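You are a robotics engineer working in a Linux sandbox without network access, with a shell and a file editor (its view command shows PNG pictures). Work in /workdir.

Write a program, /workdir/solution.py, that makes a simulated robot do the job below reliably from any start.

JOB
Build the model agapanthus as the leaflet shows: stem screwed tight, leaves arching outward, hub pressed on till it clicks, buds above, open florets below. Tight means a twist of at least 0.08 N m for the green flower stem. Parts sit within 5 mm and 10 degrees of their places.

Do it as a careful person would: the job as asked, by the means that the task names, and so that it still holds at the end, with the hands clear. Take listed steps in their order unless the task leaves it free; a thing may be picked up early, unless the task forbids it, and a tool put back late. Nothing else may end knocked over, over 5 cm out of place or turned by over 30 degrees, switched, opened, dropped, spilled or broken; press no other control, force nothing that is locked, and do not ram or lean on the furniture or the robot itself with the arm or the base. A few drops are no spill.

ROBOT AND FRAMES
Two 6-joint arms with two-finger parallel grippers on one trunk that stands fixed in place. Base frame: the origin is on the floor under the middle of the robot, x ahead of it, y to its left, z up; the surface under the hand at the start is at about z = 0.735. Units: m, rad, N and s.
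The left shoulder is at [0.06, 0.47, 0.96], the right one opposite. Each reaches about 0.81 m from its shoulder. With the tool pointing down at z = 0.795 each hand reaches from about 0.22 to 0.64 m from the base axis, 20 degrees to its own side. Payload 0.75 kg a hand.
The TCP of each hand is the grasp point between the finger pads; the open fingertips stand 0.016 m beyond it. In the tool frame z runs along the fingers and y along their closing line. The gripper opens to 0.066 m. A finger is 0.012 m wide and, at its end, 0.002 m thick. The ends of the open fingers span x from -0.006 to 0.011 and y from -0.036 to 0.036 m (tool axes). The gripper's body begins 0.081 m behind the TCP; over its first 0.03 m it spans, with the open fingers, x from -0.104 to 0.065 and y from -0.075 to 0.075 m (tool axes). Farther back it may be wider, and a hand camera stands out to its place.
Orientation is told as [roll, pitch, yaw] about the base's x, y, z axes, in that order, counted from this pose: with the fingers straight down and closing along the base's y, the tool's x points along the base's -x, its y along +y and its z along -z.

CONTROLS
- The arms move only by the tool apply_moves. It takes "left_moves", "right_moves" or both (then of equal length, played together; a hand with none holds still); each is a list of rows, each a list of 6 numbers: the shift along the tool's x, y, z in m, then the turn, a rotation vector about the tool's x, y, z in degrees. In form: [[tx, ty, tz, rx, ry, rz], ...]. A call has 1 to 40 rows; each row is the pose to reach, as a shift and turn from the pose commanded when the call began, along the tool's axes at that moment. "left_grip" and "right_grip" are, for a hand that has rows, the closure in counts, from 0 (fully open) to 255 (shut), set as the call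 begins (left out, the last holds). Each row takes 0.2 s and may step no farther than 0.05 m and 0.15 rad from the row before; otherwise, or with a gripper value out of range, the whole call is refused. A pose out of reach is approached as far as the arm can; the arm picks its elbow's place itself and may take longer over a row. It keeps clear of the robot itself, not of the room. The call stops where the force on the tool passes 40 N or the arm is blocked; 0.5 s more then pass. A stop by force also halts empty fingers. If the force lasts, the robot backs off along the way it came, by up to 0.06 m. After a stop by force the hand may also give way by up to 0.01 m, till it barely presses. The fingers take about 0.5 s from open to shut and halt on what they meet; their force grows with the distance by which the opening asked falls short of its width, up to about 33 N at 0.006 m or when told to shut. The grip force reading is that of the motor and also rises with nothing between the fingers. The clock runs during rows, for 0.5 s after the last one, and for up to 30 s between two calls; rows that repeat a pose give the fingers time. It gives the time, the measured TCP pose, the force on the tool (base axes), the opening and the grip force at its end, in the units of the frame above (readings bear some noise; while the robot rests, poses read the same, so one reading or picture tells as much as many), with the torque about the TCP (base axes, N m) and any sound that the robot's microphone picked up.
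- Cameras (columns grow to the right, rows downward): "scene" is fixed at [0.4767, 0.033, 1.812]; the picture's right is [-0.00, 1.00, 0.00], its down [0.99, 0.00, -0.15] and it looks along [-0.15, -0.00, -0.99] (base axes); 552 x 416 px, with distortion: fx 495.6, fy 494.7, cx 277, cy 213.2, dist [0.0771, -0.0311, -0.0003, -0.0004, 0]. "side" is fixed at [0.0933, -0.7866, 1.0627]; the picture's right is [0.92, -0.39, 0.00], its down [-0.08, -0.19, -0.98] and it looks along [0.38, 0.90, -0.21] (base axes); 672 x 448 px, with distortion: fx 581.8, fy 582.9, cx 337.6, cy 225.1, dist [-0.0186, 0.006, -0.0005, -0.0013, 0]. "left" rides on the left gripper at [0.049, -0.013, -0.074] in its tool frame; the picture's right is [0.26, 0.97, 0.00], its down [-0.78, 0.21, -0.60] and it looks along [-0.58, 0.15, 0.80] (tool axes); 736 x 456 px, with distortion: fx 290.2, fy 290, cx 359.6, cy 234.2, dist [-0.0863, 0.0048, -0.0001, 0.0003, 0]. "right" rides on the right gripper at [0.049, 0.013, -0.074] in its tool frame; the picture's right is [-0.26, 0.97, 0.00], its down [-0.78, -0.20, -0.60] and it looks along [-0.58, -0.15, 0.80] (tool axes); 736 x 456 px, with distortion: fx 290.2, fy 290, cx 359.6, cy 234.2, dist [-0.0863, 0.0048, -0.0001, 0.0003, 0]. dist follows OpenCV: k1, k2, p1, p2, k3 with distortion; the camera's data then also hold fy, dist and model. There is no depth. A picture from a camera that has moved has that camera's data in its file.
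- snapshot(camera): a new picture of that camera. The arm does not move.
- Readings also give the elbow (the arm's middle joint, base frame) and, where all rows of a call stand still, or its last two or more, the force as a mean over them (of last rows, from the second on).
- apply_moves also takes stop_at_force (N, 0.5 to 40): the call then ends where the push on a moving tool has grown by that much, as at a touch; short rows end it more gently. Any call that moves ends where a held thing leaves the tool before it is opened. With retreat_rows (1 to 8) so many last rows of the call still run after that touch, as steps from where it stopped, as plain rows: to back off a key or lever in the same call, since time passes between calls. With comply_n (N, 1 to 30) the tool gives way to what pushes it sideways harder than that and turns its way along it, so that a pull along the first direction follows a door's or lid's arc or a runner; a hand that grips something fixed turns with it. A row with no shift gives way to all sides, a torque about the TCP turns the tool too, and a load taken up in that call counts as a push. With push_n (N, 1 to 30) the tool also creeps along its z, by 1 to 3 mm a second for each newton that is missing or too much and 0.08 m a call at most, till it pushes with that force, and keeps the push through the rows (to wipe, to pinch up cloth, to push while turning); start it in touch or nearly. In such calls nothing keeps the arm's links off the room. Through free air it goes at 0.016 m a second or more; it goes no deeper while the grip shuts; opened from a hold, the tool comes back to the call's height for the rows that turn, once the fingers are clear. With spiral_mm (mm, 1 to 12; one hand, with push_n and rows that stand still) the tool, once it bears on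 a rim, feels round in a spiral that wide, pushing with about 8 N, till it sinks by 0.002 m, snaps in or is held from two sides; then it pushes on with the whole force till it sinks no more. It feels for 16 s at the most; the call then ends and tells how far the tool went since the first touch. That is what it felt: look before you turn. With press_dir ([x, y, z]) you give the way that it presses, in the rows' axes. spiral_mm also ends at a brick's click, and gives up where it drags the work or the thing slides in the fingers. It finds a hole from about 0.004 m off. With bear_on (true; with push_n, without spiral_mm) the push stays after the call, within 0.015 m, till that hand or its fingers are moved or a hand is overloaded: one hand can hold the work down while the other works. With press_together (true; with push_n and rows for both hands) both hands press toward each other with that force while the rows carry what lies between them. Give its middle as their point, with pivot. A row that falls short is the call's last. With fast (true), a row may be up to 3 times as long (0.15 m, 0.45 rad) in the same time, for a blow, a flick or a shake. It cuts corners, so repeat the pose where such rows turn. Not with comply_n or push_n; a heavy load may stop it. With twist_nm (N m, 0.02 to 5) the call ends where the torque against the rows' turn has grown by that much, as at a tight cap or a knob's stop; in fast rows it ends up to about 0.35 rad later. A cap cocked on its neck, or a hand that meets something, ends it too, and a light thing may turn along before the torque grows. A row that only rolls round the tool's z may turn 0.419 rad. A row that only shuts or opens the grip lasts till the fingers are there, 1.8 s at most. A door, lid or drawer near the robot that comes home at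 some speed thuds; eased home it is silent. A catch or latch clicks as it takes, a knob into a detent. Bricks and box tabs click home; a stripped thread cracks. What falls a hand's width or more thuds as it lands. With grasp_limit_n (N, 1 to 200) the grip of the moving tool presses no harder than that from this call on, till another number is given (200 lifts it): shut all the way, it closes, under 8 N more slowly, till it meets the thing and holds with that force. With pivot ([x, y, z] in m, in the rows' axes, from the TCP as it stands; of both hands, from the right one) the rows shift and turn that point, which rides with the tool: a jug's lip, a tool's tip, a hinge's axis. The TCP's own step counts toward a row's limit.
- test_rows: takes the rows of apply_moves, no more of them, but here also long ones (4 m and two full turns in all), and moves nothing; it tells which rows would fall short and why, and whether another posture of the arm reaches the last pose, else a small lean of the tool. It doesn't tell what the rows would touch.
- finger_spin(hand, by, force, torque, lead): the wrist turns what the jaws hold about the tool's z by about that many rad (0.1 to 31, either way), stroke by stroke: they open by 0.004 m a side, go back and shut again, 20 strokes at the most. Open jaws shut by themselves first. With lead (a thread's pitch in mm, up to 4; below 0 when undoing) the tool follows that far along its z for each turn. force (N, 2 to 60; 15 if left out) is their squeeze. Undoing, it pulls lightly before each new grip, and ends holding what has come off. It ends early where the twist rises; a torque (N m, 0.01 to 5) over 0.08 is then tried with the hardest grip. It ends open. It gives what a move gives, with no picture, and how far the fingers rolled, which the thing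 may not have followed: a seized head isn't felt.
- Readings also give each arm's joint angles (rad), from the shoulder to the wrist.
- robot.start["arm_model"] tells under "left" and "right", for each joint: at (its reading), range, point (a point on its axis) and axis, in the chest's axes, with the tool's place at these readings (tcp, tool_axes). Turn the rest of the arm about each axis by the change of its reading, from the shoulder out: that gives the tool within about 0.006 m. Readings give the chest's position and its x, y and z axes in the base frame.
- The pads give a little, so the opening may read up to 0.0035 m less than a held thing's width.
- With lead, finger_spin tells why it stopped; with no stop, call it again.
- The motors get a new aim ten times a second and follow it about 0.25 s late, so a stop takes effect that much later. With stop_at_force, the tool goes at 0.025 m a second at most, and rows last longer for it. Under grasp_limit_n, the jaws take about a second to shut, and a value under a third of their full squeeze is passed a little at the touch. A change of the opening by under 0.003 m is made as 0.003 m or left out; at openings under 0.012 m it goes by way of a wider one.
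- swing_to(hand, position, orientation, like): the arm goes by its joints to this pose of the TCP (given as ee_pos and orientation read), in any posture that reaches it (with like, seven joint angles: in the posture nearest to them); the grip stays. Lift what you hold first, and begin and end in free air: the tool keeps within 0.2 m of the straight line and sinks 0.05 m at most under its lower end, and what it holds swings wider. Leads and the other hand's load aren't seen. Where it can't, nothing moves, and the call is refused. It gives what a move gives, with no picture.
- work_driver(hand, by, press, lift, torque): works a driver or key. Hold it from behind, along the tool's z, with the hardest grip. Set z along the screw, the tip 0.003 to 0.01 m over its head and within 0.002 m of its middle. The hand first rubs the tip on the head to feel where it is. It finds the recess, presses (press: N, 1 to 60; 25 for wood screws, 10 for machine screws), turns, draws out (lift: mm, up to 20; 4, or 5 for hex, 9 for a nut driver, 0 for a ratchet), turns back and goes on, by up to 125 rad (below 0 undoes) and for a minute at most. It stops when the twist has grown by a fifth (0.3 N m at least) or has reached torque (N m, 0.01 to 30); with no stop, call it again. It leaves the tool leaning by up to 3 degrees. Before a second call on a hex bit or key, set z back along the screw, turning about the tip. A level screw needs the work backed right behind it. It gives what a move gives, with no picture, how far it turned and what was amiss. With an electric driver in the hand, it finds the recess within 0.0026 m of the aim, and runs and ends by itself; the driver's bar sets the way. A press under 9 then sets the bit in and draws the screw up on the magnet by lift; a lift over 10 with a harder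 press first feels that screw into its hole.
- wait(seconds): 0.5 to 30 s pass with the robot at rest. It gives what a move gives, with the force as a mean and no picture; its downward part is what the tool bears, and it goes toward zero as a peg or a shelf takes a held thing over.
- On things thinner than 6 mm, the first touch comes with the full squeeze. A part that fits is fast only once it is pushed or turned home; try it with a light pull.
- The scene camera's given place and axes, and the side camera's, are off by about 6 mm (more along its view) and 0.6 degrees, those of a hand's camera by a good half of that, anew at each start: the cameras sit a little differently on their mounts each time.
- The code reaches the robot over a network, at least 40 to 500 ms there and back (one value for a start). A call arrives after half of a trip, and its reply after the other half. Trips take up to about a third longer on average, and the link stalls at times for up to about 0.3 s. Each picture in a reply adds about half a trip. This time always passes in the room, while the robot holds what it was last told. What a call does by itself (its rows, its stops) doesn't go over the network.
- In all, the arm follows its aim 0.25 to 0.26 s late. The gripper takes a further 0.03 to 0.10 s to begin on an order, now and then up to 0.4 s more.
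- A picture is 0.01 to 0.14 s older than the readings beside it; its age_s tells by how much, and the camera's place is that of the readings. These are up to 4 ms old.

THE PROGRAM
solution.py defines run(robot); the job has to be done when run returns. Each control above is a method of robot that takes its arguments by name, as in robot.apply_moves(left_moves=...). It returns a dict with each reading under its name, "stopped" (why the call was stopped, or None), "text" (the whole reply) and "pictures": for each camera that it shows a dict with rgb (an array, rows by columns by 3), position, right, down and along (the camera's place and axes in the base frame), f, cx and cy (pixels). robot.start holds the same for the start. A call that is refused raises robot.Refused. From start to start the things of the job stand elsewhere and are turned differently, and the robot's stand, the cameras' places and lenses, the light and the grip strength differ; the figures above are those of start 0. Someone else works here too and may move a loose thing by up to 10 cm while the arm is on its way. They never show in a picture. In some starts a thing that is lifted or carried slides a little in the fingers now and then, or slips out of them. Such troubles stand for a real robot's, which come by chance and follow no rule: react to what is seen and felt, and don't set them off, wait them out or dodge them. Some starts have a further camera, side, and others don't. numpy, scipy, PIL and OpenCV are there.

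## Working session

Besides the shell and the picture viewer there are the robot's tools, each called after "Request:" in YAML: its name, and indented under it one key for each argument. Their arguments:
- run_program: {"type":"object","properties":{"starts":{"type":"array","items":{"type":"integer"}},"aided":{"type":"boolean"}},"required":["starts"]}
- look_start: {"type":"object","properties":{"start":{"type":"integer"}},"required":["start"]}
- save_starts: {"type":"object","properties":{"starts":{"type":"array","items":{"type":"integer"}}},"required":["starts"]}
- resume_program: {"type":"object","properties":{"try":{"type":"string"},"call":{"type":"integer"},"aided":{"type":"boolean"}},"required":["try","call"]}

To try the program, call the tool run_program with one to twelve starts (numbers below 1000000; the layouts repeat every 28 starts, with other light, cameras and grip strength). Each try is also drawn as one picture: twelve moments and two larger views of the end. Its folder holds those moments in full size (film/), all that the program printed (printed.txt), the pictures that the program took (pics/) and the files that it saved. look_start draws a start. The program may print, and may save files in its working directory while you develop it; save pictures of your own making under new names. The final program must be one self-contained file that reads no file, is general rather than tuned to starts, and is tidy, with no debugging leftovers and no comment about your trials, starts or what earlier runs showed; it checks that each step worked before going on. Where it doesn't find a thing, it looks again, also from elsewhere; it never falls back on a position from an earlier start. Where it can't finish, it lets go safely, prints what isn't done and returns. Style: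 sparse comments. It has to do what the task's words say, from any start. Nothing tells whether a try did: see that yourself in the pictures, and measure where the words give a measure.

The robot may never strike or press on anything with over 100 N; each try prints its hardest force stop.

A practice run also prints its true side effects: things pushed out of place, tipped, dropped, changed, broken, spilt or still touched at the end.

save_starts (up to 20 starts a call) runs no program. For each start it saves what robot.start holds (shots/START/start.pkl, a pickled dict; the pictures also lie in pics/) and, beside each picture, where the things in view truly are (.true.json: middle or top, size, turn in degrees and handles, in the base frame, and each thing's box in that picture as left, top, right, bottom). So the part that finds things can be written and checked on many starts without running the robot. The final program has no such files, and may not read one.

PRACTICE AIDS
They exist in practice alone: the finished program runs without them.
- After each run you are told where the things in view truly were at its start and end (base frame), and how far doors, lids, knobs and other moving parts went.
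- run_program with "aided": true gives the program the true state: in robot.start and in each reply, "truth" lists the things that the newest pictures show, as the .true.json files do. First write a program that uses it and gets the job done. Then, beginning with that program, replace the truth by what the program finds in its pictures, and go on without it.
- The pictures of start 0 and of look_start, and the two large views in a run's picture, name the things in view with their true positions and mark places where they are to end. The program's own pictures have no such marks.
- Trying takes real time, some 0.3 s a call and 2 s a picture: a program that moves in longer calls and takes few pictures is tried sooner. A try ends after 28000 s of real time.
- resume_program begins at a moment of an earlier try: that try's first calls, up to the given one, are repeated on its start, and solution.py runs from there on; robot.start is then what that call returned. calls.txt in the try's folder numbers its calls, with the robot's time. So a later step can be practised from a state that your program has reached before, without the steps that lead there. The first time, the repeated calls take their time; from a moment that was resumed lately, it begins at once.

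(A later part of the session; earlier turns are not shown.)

```bash
cd /workdir; cat src/58_planner.py src/60_handle.py
```

```text
# ---------------------------------------------------------------- planning

Meeting = namedtuple('Meeting', 'giver posture grip')
HANDOVER, DEAREST = 2.0, 16.0


def key_of(grip):
    return grip.tool.tobytes(), grip.opening


def at_home(thing):
    return thing.kind in HOMES and thing.T[2, 2] > 0.98


def way_out(thing):
    return thing.T[:3, 2] if thing.T[2, 3] > TABLE + 0.15 else EZ


class Planner:
    """Works out by which hands and grips a part can get to its seat."""

    def __init__(self, place):
        self.place, self.arms = place, place.arms
        spots = carry(place.one(BENCH).T, place.rng.uniform([-0.27, -0.36, 0.07], [-0.07, 0.3, 0.42], (30000, 3)))
        tools = pose(Rotation.random(len(spots), place.rng).as_matrix(), spots)
        self.in_the_air, self.pairings = {}, {}
        for arm in self.arms.values():
            q, costs = effort(arm.calibration, tools[:, None] @ APPROACH[::2])
            good = (costs < 0.7) & (norm(spots - shoulder(OTHER[arm.hand]), axis=1) < 0.78)
            self.in_the_air[arm] = tools[good], q[good], costs[good] + 3 * (spots[good, 2] - TABLE)

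    def takings(self, thing, grips=None, ways=(), along=(), more=()):
        """The visits by which a free hand gets hold of a thing, best first. Unless grips are given, it is to be lifted."""
        room = self.place.room(without=[thing, *along], more=more)
        if grips is None:
            grips, ways = GRIPS[thing.kind] + FINGERTIP_GRIPS.get(thing.kind, []), np.outer((0.02, 0.04), way_out(thing))
        visits = [Visit(arm, room, grip, turned(thing.T, thing.kind), np.reshape(ways, (-1, 3)))
                  for arm in self.arms.values() if not arm.load for grip in grips]
        return sorted((visit for visit in visits if np.isfinite(visit.cost)), key=lambda visit: visit.cost + visit.grip.dislike)

    def taking(self, thing, grips=None, ways=()):
        for visit in self.takings(thing, grips, ways):
            return visit
        raise Blocked('no hand gets at the %s' % thing.kind.name)

    def partners(self, kind, held):
        """The grips that leave room for a hand that holds a part, each with its tool poses and how tight these are."""
        if key_of(held) not in self.pairings:
            hand = Room([cloud_of(hand_meshes(T, held.opening)) for T in APPROACH] + [cloud_of(hand_meshes(np.eye(4), held.width))], -1)
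            self.pairings[key_of(held)] = partners = []
            for grip in GRIPS[kind]:
                tools = turned(np.eye(4), kind)[::2] @ grip.tool
                gaps = hand.clearance(inv(held.tool) @ tools[:, None] @ APPROACH, hand_balls(grip.opening)).min(1) - 0.003
                if gaps.max() > 0:
                    partners.append((grip, tools[gaps > 0], tightness(gaps[gaps > 0])))
        return self.pairings[key_of(held)]

    def meeting(self, giver, room, kind, held, grip, tools, crowding):
        """Where the other hand can take over what the giver holds, or None."""
        taker, balls = giver.other, hand_balls(grip.opening)
        offered, postures, costs = self.in_the_air[giver]
        some = np.nonzero(room.tree.query(offered[:, :3, 3], distance_upper_bound=0.07)[0] > 0.06)[0][:8000 // len(tools)]
        runs, totals = effort(taker.calibration, (offered[some, None] @ inv(held.tool) @ tools)[:, :, None] @ APPROACH[::2])
        totals += costs[some, None] + crowding
        loaded = np.r_[hand_balls(held.opening), load_balls(kind, inv(held.tool))]
        for i, j in zip(*np.unravel_index(np.argsort(totals, None)[:min(80, np.isfinite(totals).sum())], totals.shape)):
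            posture = postures[some[i]]
            if (room.arm_clearance(giver.calibration, posture, loaded).min() > 0.015
                    and room.arm_clearance(taker.calibration, runs[i, j], balls).min() > 0.015
                    and Room([cloud_of(giver.meshes(q)[3:]) for q in posture]).arm_clearance(taker.calibration, runs[i, j], balls).min() > 0.015):
                return Meeting(giver, posture[-1], grip._replace(tool=tools[j]))
        return None

    def plan(self, things, seat):
        """Finds the cheapest chain of holds by which one of the things gets to a seat.

        Returns that thing and the chain's first step, a Visit or a Meeting; or else two Nones.
        """
        room = self.place.room(without=things if len(things) == 1 else ())
        ways = np.outer((seat.depth / 2, seat.depth + HOVER), seat.T[:3, 2])
        placings, reached, queue, numbers = {}, set(), [], itertools.count()

        def placing(arm, grip):
            if (arm, key_of(grip)) not in placings:
                placings[arm, key_of(grip)] = Visit(arm, room, grip, seat.poses, ways)
            return placings[arm, key_of(grip)]

        def offer(cost, arm, grip, *rest):
            to_come = min(placing(arm, grip).cost if grip.inserts else np.inf, HANDOVER + easiest)
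            heapq.heappush(queue, (cost + to_come, next(numbers), cost, arm, grip, *rest))

        easiest = min(placing(arm, grip).cost + grip.dislike for arm in self.arms.values() for grip in GRIPS[seat.kind] if grip.inserts)
        for thing in things:
            if thing.holder:
                offer(0, self.arms[thing.holder], self.arms[thing.holder].hold._replace(tool=inv(thing.T)), thing, None, None)
            for visit in () if thing.holder else self.takings(thing):
                offer(visit.cost + visit.grip.dislike, visit.arm, visit.pattern, thing, visit, None)
        best = DEAREST, None, None
        while queue and queue[0][0] < best[0]:
            cost, arm, grip, thing, first, passing = heapq.heappop(queue)[2:]
            if (arm, key_of(grip)) in reached:
                continue
            meeting = passing and self.meeting(arm.other, room, seat.kind, *passing)
            if meeting or not passing:
                reached.add((arm, key_of(grip)))
                if grip.inserts and cost + placing(arm, grip).cost < best[0]:
                    best = cost + placing(arm, grip).cost, thing, first or meeting or placing(arm, grip)
                for partner, tools, crowding in self.partners(seat.kind, grip) if cost + HANDOVER + easiest < best[0] else ():
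                    offer(cost + HANDOVER + partner.dislike + crowding.min(), arm.other, partner,
                          thing, first or meeting, (grip, partner, tools, crowding))
        return best[1:]


# ---------------------------------------------------------------- handling

AT_REST = np.array([0.03, 0.03, 0.03, 0.002, 0.002, 0.0005])
UPRIGHT = np.array([0.002, 0.002, 0.03, 0.002, 0.002, 0.0005])
IN_HAND = np.array([0.03, 0.15, 0.03, 0.005, 0.001, 0.005])
SEATED = np.array([0.04, 0.04, 0.04, 0.0005, 0.0005, 0.0005])
TOPS = {BENCH: ((-0.33, -0.46, 0), (0, 0.46, 0)), BOARD: ((-0.095, -0.125, 0.0246), (0.095, 0.125, 0.0246))}


class Seat:
    """Where a part belongs: its equally good poses on its base, how deep it goes in, and how much of that takes force."""

    def __init__(self, name, kind, base, poses, depth, tight=0.0):
        self.name, self.kind, self.base, self.depth, self.tight = name, kind, base, depth, tight
        self.local = turned(poses, kind)
        self.part = None

    @property
    def poses(self):
        return self.base.T @ self.local

    @property
    def T(self):
        return self.base.T @ self.local[0]

    def offset(self, T):
        """How far a part at the pose T is from home: aside, along the axis, and turned."""
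        local = inv(self.poses) @ T
        turn = angle(local[0, :3, 2], EZ) if self.kind.round else norm(rotvec(local[:, :3, :3]), axis=1).min()
        return norm(local[0, :2, 3]), local[0, 2, 3], turn

    def holds(self, thing):
        aside, height, turn = self.offset(thing.T)
        return aside < 0.003 and -0.004 < height < self.tight + 0.003 and turn < 0.21

    def fill(self, thing):
        self.part = thing
        self.base.riders += (thing,)

    def vacate(self):
        self.base.riders = tuple(rider for rider in self.base.riders if rider is not self.part)
        self.part = None


class Handler:
    """Takes parts up and brings them to their seats, under the eyes of both hands."""

    def __init__(self, place):
        self.place, self.body, self.rig, self.arms, self.rng = place, place.body, place.rig, place.arms, place.rng
        self.planner = Planner(place)

    def where(self, thing):
        return self.arms[thing.holder].tool @ thing.T if thing.holder else thing.T

    def fit(self, spreads, views, reaches):
        """Fits things to views, the last of which shows the arms as they stand."""
        outlines = fit(self.rig, spreads, views, self.place.things, reaches)
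        for arm in self.arms.values():
            arm.correction = views[-1].stations[arm.hand].tool @ inv(arm.calibration.tool(arm.q))
        return outlines

    def measure(self, spreads, views):
        """Brings the poses of things up to date, or tells which of them is gone."""
        before = {thing: thing.T for thing in self.place.things}
        for reaches in ((10, 5, 3, 2), (28, 14, 7, 4, 2)):
            outlines = self.fit(spreads, views, reaches)
            doubtful = [thing for thing in spreads if agreement(outlines[thing]) < (0.55 if reaches[0] < 20 else 0.4)]
            if not doubtful:
                return
            for thing, T in before.items():
                thing.T = T
            for thing in doubtful:
                if thing.holder and reaches[0] < 20:
                    self.find_load(self.arms[thing.holder], views[-2:])
        raise Lost(doubtful[-1])

    def find_load(self, arm, views):
        """Measures how the load lies between the pads, where it may have slid and swung."""
        thing, results = arm.load, []
        if arm.opening < 0.0008:
            raise Lost(thing)
        slips = self.rng.normal(size=(1500, 3)) * [0.005, 0.3, 0.005] * self.rng.uniform(0.1, 2, (1500, 1))
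        guesses = shift(PAD) @ spin(slips[:, 1], 1) @ shift(slips * [1, 0, 1] - PAD) @ thing.T
        likeness = Colours(views, []).likeness(thing.kind, views[-1].stations[arm.hand].tool @ guesses, views)
        for thing.T in [thing.T, *guesses[np.argsort(-likeness)[:6]]]:
            lines = self.fit({thing: IN_HAND}, views, (24, 12, 6, 3, 2))[thing]
            found, expected = np.sum([line.tally() for line in lines], 0)
            results.append((found - 0.3 * expected, agreement(lines), thing.T))
            if agreement(lines) > 0.65:
                break
        _, score, thing.T = max(results, key=lambda result: result[0])
        if score < 0.35:
            thing.T = inv(arm.hold.tool)
            raise Lost(thing)

    def watch(self, arm, mouth, postures):
        """Brings the other hand's camera to where it sees a mouth and what enters it, across the arm's own line of sight."""
        points = carry(mouth, np.r_[grid((-0.007, 0.007), (-0.007, 0.007), (0.001,)), np.outer(np.arange(0.002, 0.04, 0.007), EZ)])
        across = unit(np.cross(mouth[:3, 2], arm.calibration.camera(postures[-1])[:3, 3] - mouth[:3, 3]))
        self.place.aim_camera(arm.other, points, (0.13, 0.3), 0.35 if mouth[2, 3] < TABLE + 0.1 else 0.0,
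                              lambda rays: 0.8 / (0.25 + np.abs(rays @ across)), self.place.room(more=[arm.cloud(q) for q in postures]),
                              standing(self.place.things) + arm.meshes(postures[-1]))

    def approach(self, arm, thing, grip, views=(), short=0.0):
        """Brings the hand round a thing by sight. If that fails, it backs off."""
        spread = IN_HAND if thing.holder else UPRIGHT if thing.kind is PLINTH else LOOSE if views else AT_REST
        cameras, views = HANDS if thing.holder else [arm.hand], list(views)
        arm.grip(min(grip.opening, arm.opening))
        postures = arm.calibration.joints(self.where(thing) @ grip.tool @ APPROACH)[0]
        if thing.holder:
            arm.travel(postures[0], self.place.room(arm))
        else:
            self.place.go(arm, postures)
        arm.grip(grip.opening)
        with self.way_back(arm):
            for back, stride in ((0.015, 0.005), (short, 0.002)):
                views += self.body.look(*cameras)
                self.measure({thing: spread}, views)
                goal = self.where(thing) @ grip.tool
                if thing.holder and Room([cloud_of(arm.other.meshes(arm.other.q))]).clearance(goal, arm.balls()) < 0:
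                    raise Failure('the %s has shifted in the hand' % thing.kind.name)
                arm.reach(goal @ shift(-back * EZ), 0.0012, tries=4, stride=stride)

    @contextmanager
    def way_back(self, arm):
        start = arm.tool
        try:
            yield
        except Failure:
            arm.step(start, 0.003)
            raise

    def close(self, arm, thing, grip):
        arm.hold = grip
        arm.grip(0, grasp_limit_n=grip.force)
        if not max(grip.width - 0.007, 0.0008) < arm.opening < grip.width + 0.003:
            raise Failure('the fingers missed the %s' % thing.kind.name)

    def bear(self, arm, thing):
        thing.T, thing.holder, arm.load = inv(arm.hold.tool), arm.hand, thing
        thing.mesh = SQUEEZED_LEAF if arm.hold.force == GENTLY else thing.kind.mesh

    def release(self, arm):
        thing, hold, arm.load, arm.hold = arm.load, arm.hold, None, None
        if thing:
            thing.T, thing.holder, thing.mesh = arm.tool @ thing.T, None, thing.kind.mesh
        arm.grip(max(hold.opening, arm.opening + 0.006 * bool(hold.width)))
        arm.step(arm.tool @ APPROACH[0], 0.004)

    def take(self, thing, visit):
        arm = visit.arm
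        views = [] if at_home(thing) else self.place.peek(arm, thing.centre, (0.16, 0.24), 0.45, [arm.calibration.camera(visit.postures[0])])
        if views:
            self.measure({thing: AT_REST}, views)
        self.approach(arm, thing, visit.grip, views)
        self.close(arm, thing, visit.grip)
        lifted = shift(0.04 * way_out(thing)) @ arm.tool
        self.bear(arm, thing)
        arm.step(lifted, 0.004)
        self.find_load(arm, self.body.look(arm.hand))

    def hand_over(self, meeting):
        giver, taker, thing = meeting.giver, meeting.giver.other, meeting.giver.load
        self.place.go(giver, meeting.posture)
        self.approach(taker, thing, meeting.grip)
        self.close(taker, thing, meeting.grip)
        giver.load = None
        self.bear(taker, thing)
        self.release(giver)
        self.find_load(taker, self.body.look(*HANDS))

    def sight(self, arm, seat):
        """Measures the load and its seat in both hands' pictures."""
        self.measure({arm.load: IN_HAND, seat.base: UPRIGHT}, self.body.look(*HANDS))
        return seat.offset(self.where(arm.load))

    def insert(self, seat, visit):
        """Sets the load into the mouth of its seat, lets it down, and checks that it sits there once it is let go."""
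        arm, thing = visit.arm, visit.arm.load

        def above(height):
            return seat.poses[visit.choice] @ shift(height * EZ) @ inv(thing.T)

        def enter():
            for gap in (0.007, 0.002, 0.002, 0.002):
                aside, height, _ = self.sight(arm, seat)
                if aside < 0.0007 and height < seat.depth + 0.0035:
                    break
                if self.place.room(arm).clearance(above(seat.tight), hand_balls(arm.opening)) < -0.001:
                    raise Failure('the %s has shifted in the hand' % thing.kind.name)
                arm.reach(above(seat.depth + gap), gap / 5, thing.T[:3, 3], 6)
            for _ in range(3):
                arm.step(above(seat.depth - 0.004), 0.002)
                aside, height, _ = self.sight(arm, seat)
                if aside > 0.002 or height < seat.depth - 0.0025:
                    break
            if aside < 0.002 and height < seat.depth - 0.0025:
                return True
            arm.step(shift((seat.depth + 0.007 - height) * seat.T[:3, 2]) @ arm.tool)
            return False

        for _ in range(2):
            self.watch(arm, seat.T @ shift(seat.depth * EZ), visit.postures[::2])
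            self.measure({seat.base: UPRIGHT}, self.body.look(arm.other.hand))
            if not self.place.go(arm, visit.postures[-1]):
                break
        with self.way_back(arm):
            if not any(enter() for _ in range(4)):
                raise Failure('the %s does not go into its seat' % seat.name)
            heights = [np.inf, np.inf, seat.offset(self.where(thing))[1]]
            while heights[-1] > seat.tight + 0.0008 and heights[-1] < heights[-3] - 0.0008:
                arm.step(above(max(heights[-1] - 0.005, seat.tight - 0.001)), 0.002)
                heights.append(self.sight(arm, seat)[1])
        self.release(arm)
        self.measure({seat.base: UPRIGHT, thing: LOOSE}, self.body.look(*HANDS))
        if not seat.holds(thing):
            raise Failure('the %s does not sit right' % seat.name)

    def bring(self, thing, seat, step):
        """Carries out a plan from its first step on, planning anew each time the thing is in a new hold."""
        for _ in range(5):
            if step is None:
                break
            if not thing.holder:
                self.take(thing, step)
            elif isinstance(step, Meeting):
                self.hand_over(step)
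            else:
                return self.insert(seat, step)
            step = self.planner.plan([thing], seat)[1]
        raise Blocked('the %s could not be got into a fitting hold' % seat.name)

    def shove(self, thing):
        """Pushes a part that no grip gets at with the shut fingertips, to where one does. It has to be found again."""
        start, room, options = thing.T, self.place.room(without=[thing]), []
        skin, fingertips = carry(start, thing.mesh.skin), Grip(shift([-0.003, 0, -0.013]), 0, 0, 200, 0, False)
        itself, proud = Room([skin], 0), skin[skin[:, 2] > skin[:, 2].min() + 0.008]
        for way in axis_rot(2, self.rng.uniform(0, 2 * np.pi, 24))[:, :, 0] * self.rng.uniform(0.02, 0.06, (24, 1)):
            gaps = room.tree.query(proud + np.linspace(0, way, 6)[:, None])[0].min(1)
            line = skin[np.abs(np.cross(unit(way), skin - thing.centre)[:, 2]) < 0.01]
            tips = pose(frame(self.rng.normal(size=(600, 3)) * [0.5, 0.5, 0] - EZ, self.rng.normal(size=(600, 3))),
                        self.rng.choice(line, 600) - 0.008 * unit(way))
            tips = tips[itself.clearance(tips[:, None] @ fingertips.tool @ APPROACH, hand_balls(0)).min(1) > 0.001]
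            low, high = np.array(TOPS[BENCH]) - carry(inv(self.place.one(BENCH).T), thing.centre + way)
            if len(tips) and gaps.min() >= min(gaps[0], 0.004) and max(*low[:2], -high[1]) < -0.02:
                thing.T = shift(way) @ start
                ease = min([visit.cost + visit.grip.dislike for visit in self.planner.takings(thing)] + [8 + 30 * way[0]])
                thing.T = start
                options += [(Visit(arm, room, fingertips, tips, [way / 2, way]), way, ease) for arm in self.arms.values() if not arm.load]
        options = [option for option in options if np.isfinite(option[0].cost)]
        if options:
            visit, way, _ = min(options, key=lambda option: option[0].cost + option[2])
            grip = fingertips._replace(tool=inv(start) @ visit.arm.calibration.tool(visit.postures[2]))
            self.approach(visit.arm, thing, grip)
            visit.arm.hold = grip
            visit.arm.step(shift(way + 0.005 * unit(way)) @ visit.arm.tool)
            self.release(visit.arm)
            self.place.forget(thing)

    def free_spots(self, clear_of):
        """Points on the table and on the board, and how much room there is around each."""
        bench, spots, spaces = self.place.one(BENCH), [], []
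        for top in [bench, *self.place.all(BOARD)]:
            low, high = np.array(TOPS[top.kind])
            local = self.rng.uniform(low, high, (3000, 3))
            others = cKDTree(np.concatenate([cloud_of(standing(set(self.place.things) - {bench, top})), *clear_of])[:, :2])
            spots.append(carry(top.T, local))
            spaces.append(np.minimum(others.query(spots[-1][:, :2])[0] - 0.01, np.minimum(local - low, high - local)[:, :2].min(1)))
        return np.concatenate(spots), np.concatenate(spaces)

    def put_down(self, arm, clear_of=()):
        """Lays the load on a free spot, if possible as it would rest there. It has to be found again."""
        thing, room = arm.load, self.place.room(more=clear_of)
        spots, spaces = self.free_spots(clear_of)
        resting = spin(self.rng.uniform(0, 2 * np.pi, 1500)) @ self.rng.choice(thing.kind.rests, 1500)
        anyhow = pose(Rotation.random(1500, self.rng).as_matrix())
        for parts, share in ((resting, 1), (resting, 0.8), (anyhow, 1), (anyhow, 0.6)):
            chosen = self.rng.choice(spots[spaces >= share * min(thing.mesh.radius + 0.005, spaces.max())], len(parts))
            offsets = np.c_[carry(parts, thing.mesh.middle)[:, :2], thing.kind.lowest(parts) - 0.002]
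            visit = Visit(arm, room, arm.hold._replace(tool=inv(thing.T)), shift(chosen - offsets) @ parts, [0.03 * EZ])
            if np.isfinite(visit.cost):
                self.place.go(arm, visit.postures[::-1])
                arm.step(arm.calibration.tool(visit.postures[-2]))
                self.release(arm)
                return self.place.forget(thing)
        raise Blocked('there is no place to put the %s down' % thing.kind.name)
```

```bash
cd /workdir; cat src/70_task.py src/55_survey.py
```

```text
# ----------------------------------------------------------------- the job

ORDER = (STEM, LEAF, HUB, BUD, FLORET)


class Builder:
    """Goes through the leaflet's steps, and checks and mends the work as it goes."""

    def __init__(self, place):
        self.place, self.body, self.arms = place, place.body, place.arms
        self.handler = Handler(place)
        self.planner = self.handler.planner
        self.plinth, hub = place.one(PLINTH), place.one(HUB)
        in_line_with_a_leaf = spin(np.radians(np.arange(0, 360, 18)))
        self.seats = [
            Seat('stem', STEM, self.plinth, shift(0.04 * EZ), 0.0116, 0.0041),
            *[Seat('leaf', LEAF, self.plinth, slot @ shift(-0.0146 * EZ), 0.016) for slot in SLOTS],
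            Seat('hub', HUB, self.plinth, shift(0.1742 * EZ) @ in_line_with_a_leaf, 0.011, 0.001),
            *[Seat('bud', BUD, hub, tube @ shift(0.014 * EZ), 0.013) for tube in BUD_TUBES],
            *[Seat('floret', FLORET, hub, tube @ shift(0.014 * EZ), 0.013) for tube in FLORET_TUBES]]
        self.fasteners, self.fastened, self.site = {STEM: self.screw, HUB: self.press}, set(), np.zeros(3)

    def done(self, seat):
        return seat.part and (seat.kind not in self.fasteners or seat in self.fastened)

    def vacate(self, seat):
        for other in self.seats:
            if other.part and other.base is seat.part:
                self.place.forget(other.part)
                other.vacate()
        self.fastened.discard(seat)
        seat.vacate()

    def loose(self, *kinds):
        return [thing for thing in self.place.things if thing.kind in kinds and thing not in self.plinth.stack]

    def model_at(self, T, kinds=ORDER):
        """Points on the finished model, if its plinth had the pose T."""
        hubs = T @ next(seat.local[:3:2] for seat in self.seats if seat.kind is HUB)
        return cloud_of([(seat.kind.mesh, base @ seat.local[0]) for seat in self.seats if seat.kind in kinds
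                         for base in ([T] if seat.base is self.plinth else hubs)])

    def sites(self, movable):
        """Moves that bring the plinth within reach and clear of the rest, best first, each with the parts in its way."""
        bench, T = self.place.one(BENCH), self.plinth.T
        moves = grid(np.arange(-24, 10), np.arange(-20, 21), (0,)) / 100
        spots, ways = T[:3, 3] + moves, np.linspace(0, moves @ T[:3, :2], 16, axis=1)

        def hindrance(things):
            gaps = cKDTree(carry(inv(T), cloud_of(standing(things)))[::3, :2]).query(ways, p=np.inf)[0] - 0.055
            return gaps.min(1) < np.minimum(gaps[:, 0] - 0.001, 0.012), 4 * ramp(gaps[:, -1], 0.11, 0) ** 2

        by_the_rack, other = (norm(spots[:, :2] - shoulder(hand)[:2], axis=1)
                              for hand in sorted(HANDS, key=lambda hand: norm(shoulder(hand) - self.place.one(RACK).centre)))
        near, far = np.sort([by_the_rack, other], 0)
        to_leaflet = -carry(inv(bench.T), spots)[:, 0]
        blocked, costs = hindrance(set(self.place.things) - {bench, *self.plinth.stack, *movable})
        costs += (4 * norm(moves, axis=1) + 0.5 * moves.any(1) + 12 * ramp(near, 0.5, 0.6) ** 2 + 20 * (near > 0.545)
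                  + 3 * ramp(far, 0.6, 0.8) ** 2 + 2 * ramp(by_the_rack, 0.54, 0.62) + 4 * ramp(spots[:, 0], 0.37, 0.48) ** 2
                  + 3 * ramp(to_leaflet, 0.25, 0.12) ** 2 + ramp(to_leaflet, 0.22, 0.27))
        in_the_way = {}
        for thing in movable:
            in_the_way[thing], crowding = hindrance([thing])
            costs += np.minimum(crowding + 9 * in_the_way[thing], 5 if thing.kind is HUB else 2)
        for k in np.argsort(costs):
            if not blocked[k] and to_leaflet[k] < 0.265:
                yield moves[k], [thing for thing in movable if in_the_way[thing][k]]

    def arrange(self):
        """Slides the plinth to where the hands can work all round it, and lays aside the parts that it would hem in."""
        if norm(self.plinth.T[:3, 3] - self.site) < 0.03:
            return
        movable = [thing for thing in self.loose(*ORDER) if not (thing.holder or at_home(thing)) and self.planner.takings(thing)]
        handle, grips = (self.seats[0].part, COLLAR) if self.seats[0].part else (self.plinth, STUD)
        for move, in_the_way in itertools.islice(self.sites(movable), 0, 40, 4):
            if (visits := self.planner.takings(handle, grips, np.linspace(0, move, 4)[1:], self.plinth.stack)) or not move.any():
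                break
        else:
            raise Blocked('the plinth cannot be brought within reach')
        track = shift(np.linspace(0, move, 4)) @ self.plinth.T
        for thing in movable:
            if thing in in_the_way or not self.planner.takings(thing, more=[self.model_at(track[-1], (STEM, *ORDER[:ORDER.index(thing.kind)]))]):
                self.handler.take(thing, self.planner.taking(thing))
                self.handler.put_down(self.arms[thing.holder], [self.model_at(track[-1]), *carry(track, PLINTH.mesh.skin)])
                self.place.review()
        if move.any():
            arm, grip = visits[0].arm, visits[0].grip
            self.handler.approach(arm, handle, grip)
            self.handler.close(arm, handle, grip)
            self.plinth.move(shift(arm.drag(move)) @ self.plinth.T)
            self.handler.release(arm)
            self.handler.measure({self.plinth: STANDING}, self.body.look(arm.hand))
        self.site = self.plinth.T[:3, 3]

    def screw(self, seat):
        """Runs the stem down by its shaft till the fingers slip, then tightens it by its wider collar."""
        stem, handler = seat.part, self.handler
        visit = self.planner.taking(stem, SHAFT)
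        arm, heights, twists = visit.arm, [np.inf, np.inf], [0]
        handler.watch(arm, stem.T, visit.postures[::2])
        handler.approach(arm, stem, visit.grip)
        arm.hold = visit.grip
        while True:
            arm.grip(visit.grip.opening)
            arm.roll(-2.8 - SIDE[arm.hand] * arm.q[5], seat.T[:3, 3])
            handler.measure({stem: LOOSE, self.plinth: STANDING}, self.body.look(*HANDS))
            heights.append(seat.offset(stem.T)[1])
            if not seat.holds(stem):
                raise Lost(stem)
            if heights[-1] > heights[-3] - 0.0005 or heights[-1] < 0.0012 and np.mean(twists) > 0.08:
                break
            arm.reach(pose(arm.tool[:3, :3], carry(seat.T @ visit.grip.tool, PAD) + heights[-1] * EZ) @ shift(-PAD), 0.0015)
            handler.close(arm, stem, visit.grip)
            centre, twists = carry(arm.tool, PAD), []
            for _ in range(4):
                arm.roll(1.4, centre, force=-EZ)
                twists.append(-arm.torque @ arm.tool[:3, 2])
        handler.release(arm)
        if heights[-1] > 0.0015:
            raise Failure('the stem does not run down its thread')
        visit = self.planner.taking(stem, COLLAR)
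        handler.approach(visit.arm, stem, visit.grip)
        handler.close(visit.arm, stem, visit.grip)
        for tool in stem.T @ spin(-np.arange(0.1, 0.45, 0.1)) @ inv(stem.T) @ visit.arm.tool:
            visit.arm.step(tool)
        handler.release(visit.arm)

    def press(self, seat):
        """Pushes on the top of the hub with shut fingers, harder and harder, till it clicks."""
        hub, visit = seat.part, self.planner.taking(seat.part, CROWN)
        arm, heard = visit.arm, len(self.body.sounds)
        self.handler.watch(arm, hub.T @ shift(0.03 * EZ), visit.postures)
        self.handler.approach(arm, hub, visit.grip, self.body.look(arm.other.hand), short=0.004)
        arm.hold = visit.grip
        for force in (3, 8, 13, 17, 21, 25, 29):
            arm.step(hub.T @ visit.grip.tool, 0.002, force=-force * EZ)
            if self.body.sounds[heard:]:
                break
        self.handler.release(arm)
        if not self.body.sounds[heard:]:
            raise Failure('the hub did not click')

    def lay_aside(self, unless=None):
        for arm in self.arms.values():
            if arm.load and arm.load.kind is not unless:
                self.handler.put_down(arm, [self.model_at(self.plinth.T)])
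                self.place.review()

    def fetch(self, seat):
        """Brings a part to a seat: the one in hand, one that is in the seat's way, or else the handiest."""
        loose = self.loose(seat.kind)
        if not loose:
            raise Failure('no %s is at hand' % seat.kind.name)
        loose = [thing for thing in loose if thing.holder] or [thing for thing in loose if norm(seat.offset(thing.T)[:2]) < 0.02] or loose
        thing, step = self.planner.plan(loose, seat)
        if step:
            self.handler.bring(thing, seat, step)
            return thing
        thing = self.place.rng.choice(loose)
        if not thing.holder and not self.planner.takings(thing):
            self.handler.shove(thing)
        elif not thing.holder and not at_home(thing):
            self.handler.take(thing, self.planner.taking(thing))
        raise Blocked('no %s could be brought to its seat' % seat.kind.name)

    def install(self, seat):
        for thing in self.loose(seat.kind):
            if not seat.part and not thing.holder and seat.holds(thing):
                seat.fill(thing)
        self.lay_aside(unless=None if seat.part else seat.kind)
        self.arrange()
        if not seat.part:
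            seat.fill(self.fetch(seat))
        if not self.done(seat):
            self.fasteners[seat.kind](seat)
            self.fastened.add(seat)

    def inspect(self):
        """Looks at the model from both sides, and frees the seats whose parts don't sit in them."""
        centres, views = np.array([thing.centre for thing in self.plinth.stack]), []
        for arm in self.arms.values():
            for _ in range(0 if arm.load else 2):
                views += self.place.peek(arm, (centres.min(0) + centres.max(0)) / 2, (0.26, 0.34), 0.3, [view.T for view in views])
        if len(views) < 2:
            raise Blocked('the model cannot be looked at')
        self.handler.measure({self.plinth: STANDING}, views)

        def sits(seat):
            return self.place.confirm(seat.part, views, 0.45, SEATED, (4, 2)) and seat.holds(seat.part)

        for seat in self.seats:
            if seat.part and not sits(seat):
                views += self.place.close_ups(seat.part.centre, 3, views, lowest=0.1)
                if not sits(seat):
                    thing = seat.part
                    self.vacate(seat)
                    self.place.forget(thing)
        if self.place.lost:
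            self.place.review()

    def free_hands(self):
        """Opens and draws back hands that have lost their load or were closed on something else."""
        for arm in self.arms.values():
            thing = arm.load
            if arm.hold and (not thing or arm.opening < 0.0008):
                self.handler.release(arm)
                if thing:
                    self.place.forget(thing)

    def recover(self, trouble):
        self.body.call('wait', seconds=1.0)
        self.free_hands()
        doubted = [trouble.thing] if isinstance(trouble, Lost) else []
        if isinstance(trouble, Blocked) or doubted and trouble.thing.holder:
            self.lay_aside()
        if doubted or self.place.missing():
            self.place.review(doubted)
            self.inspect()

    def persist(self, step, *arguments, tries=6):
        """Tries a step till it works, putting things right in between."""
        trouble = None
        for _ in range(tries):
            try:
                if trouble:
                    self.recover(trouble)
                return step(*arguments)
            except Failure as failure:
                print('Setback:', failure)
                trouble = failure
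        with suppress(Failure):
            self.free_hands()

    def due(self):
        """The unfinished seats of the leaflet's earliest unfinished step: the upright ones first, then from far to near."""
        seats = [seat for seat in self.seats if not self.done(seat)]
        return sorted((seat for seat in seats if seat.kind is seats[0].kind), key=lambda seat: (seat.T[2, 2] < 0.95, -seat.T[0, 3]))

    def build(self):
        rounds = Counter()
        while (seats := self.due()) and rounds[seats[0].kind] < 4:
            rounds[seats[0].kind] += 1
            for seat in seats:
                if all(self.done(other) for other in self.seats if ORDER.index(other.kind) < ORDER.index(seat.kind)):
                    self.persist(self.install, seat)
            self.persist(self.inspect, tries=3)

    def finish(self):
        for arm in self.arms.values():
            with suppress(Failure):
                if arm.load:
                    self.handler.put_down(arm)
        for arm in [*self.arms.values()] * 2:
            with suppress(Failure):
                self.place.park(arm)
        undone = [seat.name for seat in self.seats if not self.done(seat)]
        print('Not done: ' + ', '.join(undone) if undone else 'The agapanthus is built.')


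def run(robot):
    try:
        place = Workplace(Body(robot))
        place.survey()
        builder = Builder(place)
    except Failure as failure:
        print('Nothing is built:', failure)
        return
    builder.build()
    builder.finish()


# ------------------------------------------------------------------ survey

KIT = {BOARD: 1, RACK: 1, PLINTH: 1, STEM: 1, LEAF: 4, BUD: 6, HUB: 1, FLORET: 5}
STANDS = (BOARD, RACK, PLINTH)
HOMES = {STEM: (RACK, RACK_PEGS), LEAF: (RACK, RACK_SLOTS), BUD: (BOARD, BOARD_HOLES)}
PARKED = np.array([-0.15, -0.35, 1.75, 0, 1.35, 0])
PARKED_WITH_LOAD = np.array([0.45, 0.2, 1.35, 0, 1.35, 0])


class Workplace:
    """What is known about the things on the table, and the looking that keeps it up to date."""

    def __init__(self, body):
        self.body, self.rig, self.arms, self.rng = body, body.rig, body.arms, body.rng
        self.things, self.lost = [], []

    def all(self, kind):
        return [thing for thing in self.things if thing.kind is kind]

    def one(self, kind):
        if not self.all(kind):
            raise Failure('the %s was not found' % kind.name)
        return self.all(kind)[0]

    def missing(self):
        return [kind for kind, count in KIT.items() if len(self.all(kind)) < count]

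    def forget(self, thing):
        self.things = [other for other in self.things if other not in thing.stack]
        self.lost.append(thing)

    def add(self, found):
        """Takes note of a thing, which may be one that was lost."""
        thing = min((thing for thing in self.lost if thing.kind is found.kind), key=lambda t: norm(t.centre - found.centre), default=found)
        if thing is not found:
            self.lost.remove(thing)
            turn = heading(thing.T) - heading(found.T)
            thing.move(found.T @ spin(turn - wrap(turn, np.pi / 2)) if thing.kind is PLINTH else found.T)
        self.things += thing.stack

    def room(self, arm=None, without=(), more=()):
        """The obstacles; for an arm, with the other arm among them. What is unknown is given a wide berth."""
        clouds = [carry(thing.T, thing.mesh.skin) for thing in self.things if not thing.holder and thing not in without]
        if arm is not None:
            clouds.append(arm.other.cloud())
        if not self.all(BENCH):
            clouds.append(grid((0.58,), np.arange(-0.7, 0.7, 0.015), np.arange(TABLE, 1.6, 0.015)))
        floor = TABLE
        if not (self.all(PLINTH) and self.all(RACK)):
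            floor = max([TABLE + 0.17] + [cloud_of(standing(thing.stack))[:, 2].max() for thing in self.lost])
        return Room(clouds + list(more), floor)

    def park(self, arm):
        goal = PARKED_WITH_LOAD if arm.load else PARKED
        if distance(arm.q, goal) > 0.03:
            arm.travel(goal, self.room(arm))

    def go(self, arm, postures):
        """Brings an arm to the first of some postures; tells whether the other arm had to give way."""
        postures = np.atleast_2d(postures)
        if Room([arm.other.cloud()], 0).arm_clearance(arm.calibration, postures, arm.balls()).min() > 0.012:
            with suppress(Blocked):
                arm.travel(postures[0], self.room(arm))
                return False
        self.park(arm.other)
        arm.travel(postures[0], self.room(arm))
        return True

    def aim_camera(self, arm, points, distances, lowest, dislike, room, blockers):
        """Brings an arm's camera to where it sees some points. `dislike` rates the directions that it could look from."""
        middle = points.mean(0)
        q, cameras = viewpoints(arm.calibration, middle, distances, self.rng, 3000, lowest)
        sight = carry(inv(arm.calibration.camera(arm.q)), middle)
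        if abs(sight[0]) < 0.4 * sight[2] and abs(sight[1] / sight[2] + 0.3) < 0.2:
            q, cameras = np.r_[q, [arm.q]], np.r_[cameras, [arm.calibration.camera(arm.q)]]
        rays, way = cameras[:, :3, 3] - middle, distance(q, arm.q)
        costs = 6 * norm(rays, axis=1) + dislike(unit(rays)) + 0.5 * way + 0.2 * (way > 0)
        ranking, some = np.argsort(costs + 9 * (arm.calibration.tool(q)[:, 2, 3] < TABLE + 0.08) * bool(self.missing())), []
        for batch in np.array_split(ranking, 1 + len(ranking) // 100):
            if len(some) < 50 and len(batch):
                some += list(batch[room.arm_clearance(arm.calibration, q[batch], hand_balls(OPEN)) > 0.022])
        if not some:
            raise Blocked('the %s hand finds no place to look from' % arm.hand)
        unseen = np.array([hidden(cameras[k, :3, 3], points, blockers).mean() for k in some])
        goal = q[some[np.argmin(costs[some] + 4 * unseen)]]
        if distance(goal, arm.q) > 0:
            self.go(arm, goal)
        arm.grip(OPEN)

    def peek(self, arm, target, distances, lowest, others=()):
        """A picture of the target from another side than some other camera poses; none if it can't be had."""
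        sides = np.array([T[:3, 3] for T in others if norm(T[:3, 3] - target) < distances[1] + 0.03] + [target - EZ]) - target
        points = target + grid((-0.015, 0.015), (-0.015, 0.015), (0.01,))
        try:
            self.aim_camera(arm, points, distances, lowest, lambda rays: 2 * ramp(angle(rays[:, None], sides).min(1), 0.8, 0),
                            self.room(arm), standing(self.things) + arm.other.meshes(arm.other.q))
        except Blocked:
            return []
        return self.body.look(arm.hand)

    def close_ups(self, target, count, earlier=(), distances=(0.2, 0.32), lowest=0.45):
        views = []
        for arm in sorted(self.arms.values(), key=lambda arm: norm(shoulder(arm.hand) - target)):
            for _ in range(0 if arm.load else count - len(views)):
                views += self.peek(arm, target, distances, lowest, [view.T for view in (*earlier, *views)])
        return views

    def tour(self, arm, targets, distances, count, lowest):
        """Pictures of the targets from postures that differ widely."""
        room = self.room(arm)
        q, _ = viewpoints(arm.calibration, targets, distances, self.rng, 4000, lowest)
        q = q[(np.abs(q[:, 3]) < 1.7) & (np.abs(q[:, 5]) < 2.3)][:300]
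        q = q[room.arm_clearance(arm.calibration, q, arm.balls()) >= HORIZON - 1e-3]
        stops, views = list(q[spread_out(q * [3, 3, 3, 1, 2, 0.7], count)]) if len(q) else [], []
        while stops:
            with suppress(Failure):
                arm.travel(stops.pop(np.argmin(distance(np.array(stops), arm.q))), room)
                views += self.body.look(arm.hand)
        return views

    def calibrate(self):
        """Learns the arms' errors from pictures of the leaflet and the table; returns those pictures."""
        views, untied = [], set(HANDS)
        for arm in self.arms.values():
            self.park(arm)
        for _ in range(3):
            for hand, arm in self.arms.items():
                tour = self.tour(arm, [0.62, 0.05, TABLE + 0.1], (0.24, 0.45), 8, 0.3)
                if hand in untied and any(fit_mount(self.rig, view) for view in sorted(tour, key=backlight, reverse=True)):
                    untied.remove(hand)
                views += tour
                for x, y in ((0.45, 0.08), (0.58, 0.4), (0.35, 0.38)):
                    views += self.peek(arm, np.array([x, 0.07 - SIDE[hand] * y, TABLE]), (0.28, 0.36), 0.8, [arm.calibration.camera(arm.q)])
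                self.park(arm)
            for view in views:
                view.refresh()
            landmarks = Landmarks(views)
            fitting = landmarks.adjust(self.rig)
            if all(sum(n >= 25 for n, view in zip(fitting, views) if view.name == hand) >= 6 for hand in HANDS):
                bench = find_bench(landmarks.points)
                if bench and not untied:
                    self.rig.keep()
                    self.things.append(bench)
                    return views
        raise Failure('the arms could not be calibrated')

    def confirm(self, thing, views, least, spread=LOOSE, reaches=(10, 5, 3, 2)):
        """Whether the views show a thing about where it was; if so, its pose is brought up to date."""
        before = thing.T
        if settle(self.rig, thing, views, self.things, STANDING if thing.kind in STANDS else spread, reaches) > least:
            return True
        thing.move(before)
        return False

    def search(self, views):
        """Adds whatever is missing and shows in the views."""
        for ghost in [Thing(thing.kind, thing.T) for thing in self.lost]:
            if self.confirm(ghost, views, 0.6) and plausible(ghost, self.things):
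                self.add(ghost)
        for kind in STANDS:
            if kind in self.missing() and (stand := find_stand(self.rig, kind, views, self.things)):
                self.add(stand)
        if not self.all(PLINTH):
            return
        for kind, (home, places) in HOMES.items():
            if kind in self.missing() and self.all(home):
                for part in find_at(self.rig, kind, self.one(home).T @ places, views, self.things)[:KIT[kind] - len(self.all(kind))]:
                    self.add(part)
        for kind in (FLORET, BUD, HUB, STEM, LEAF):
            while kind in self.missing() and (part := find_part(self.rig, kind, views, self.things, self.rng)):
                self.add(part)

    def leads(self, views):
        """Places worth a closer look: odd patches of colour, where things went missing, and what the views leave out."""
        colours = Colours(views, self.things)
        for hue in dict.fromkeys(kind.hue for kind in self.missing() if kind not in STANDS and self.all(PLINTH)):
            yield from itertools.islice(colours.seeds(hue), 3)
        for thing in self.lost:
            yield np.r_[thing.centre[:2], TABLE + 0.01]
        spots = grid(np.arange(-0.34, 0.145, 0.02), np.arange(-0.47, 0.48, 0.02), (0.012,))
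        spots = carry(self.one(BENCH).T, spots[(spots[:, 0] < -0.01) | (np.abs(spots[:, 1]) > 0.22)])
        stands = standing(thing for thing in self.things if thing.kind in STANDS)
        spots[hidden(np.array([0.45, 0, 9]), spots, stands), 2] += 0.035
        seen = sum(view.at(view.free, view.project(spots)) * ~hidden(view.T[:3, 3], spots, standing(self.things))
                   * (norm(spots - view.T[:3, 3], axis=1) < 0.42) for view in views)
        blind = spots[seen <= seen.min() + 1]
        yield from blind[np.argsort(-cKDTree(blind).query_ball_point(blind, 0.09, return_length=True))]

    def hunt(self, views):
        """Looks from ever new places for what is missing."""
        visited = [np.zeros(3)]
        self.search(views)
        while self.missing() and len(visited) < 14:
            visited.append(next((lead for lead in self.leads(views) if norm(visited - lead, axis=1).min() > 0.05), visited[-1]))
            distances = (0.32, 0.45) if set(STANDS) & set(self.missing()) else (0.2, 0.32)
            views = views + self.close_ups(visited[-1], 2, views, distances)
            self.search(views)

    def review(self, doubted=()):
        """Looks again at everything around things that are lost or in doubt, and then for what is missing."""
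        for arm in self.arms.values():
            with suppress(Blocked):
                self.park(arm)
        views, spots = self.body.look(*self.body.fixed), []
        for thing in [*doubted, *self.lost]:
            if all(norm(thing.centre[:2] - spot) > 0.1 for spot in spots):
                spots.append(thing.centre[:2])
                views += self.close_ups(np.r_[spots[-1], TABLE + 0.03], 3, distances=(0.3, 0.42), lowest=0.65)
        riders = [rider for thing in self.things for rider in thing.riders]
        for thing in self.things[1:]:
            if not thing.holder and thing not in riders and any(norm(thing.centre[:2] - spot) < 0.15 for spot in spots):
                if not self.confirm(thing, views, 0.5):
                    self.forget(thing)
        self.hunt(views)

    def survey(self):
        views = self.calibrate() + self.body.look(*self.body.fixed)
        fit(self.rig, {self.one(BENCH): STANDING * [1, 1, 0.05, 0.3, 3, 1]}, views[::-2], [], (24, 12, 6, 4))
        self.things += filter(None, (find_stand(self.rig, kind, views, self.things) for kind in STANDS))
        fit(self.rig, dict.fromkeys(self.things[1:], STANDING), views, self.things, (4, 2), learn=True)
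        self.rig.keep()
        for view in views:
            view.refresh()
        self.hunt(views)
```

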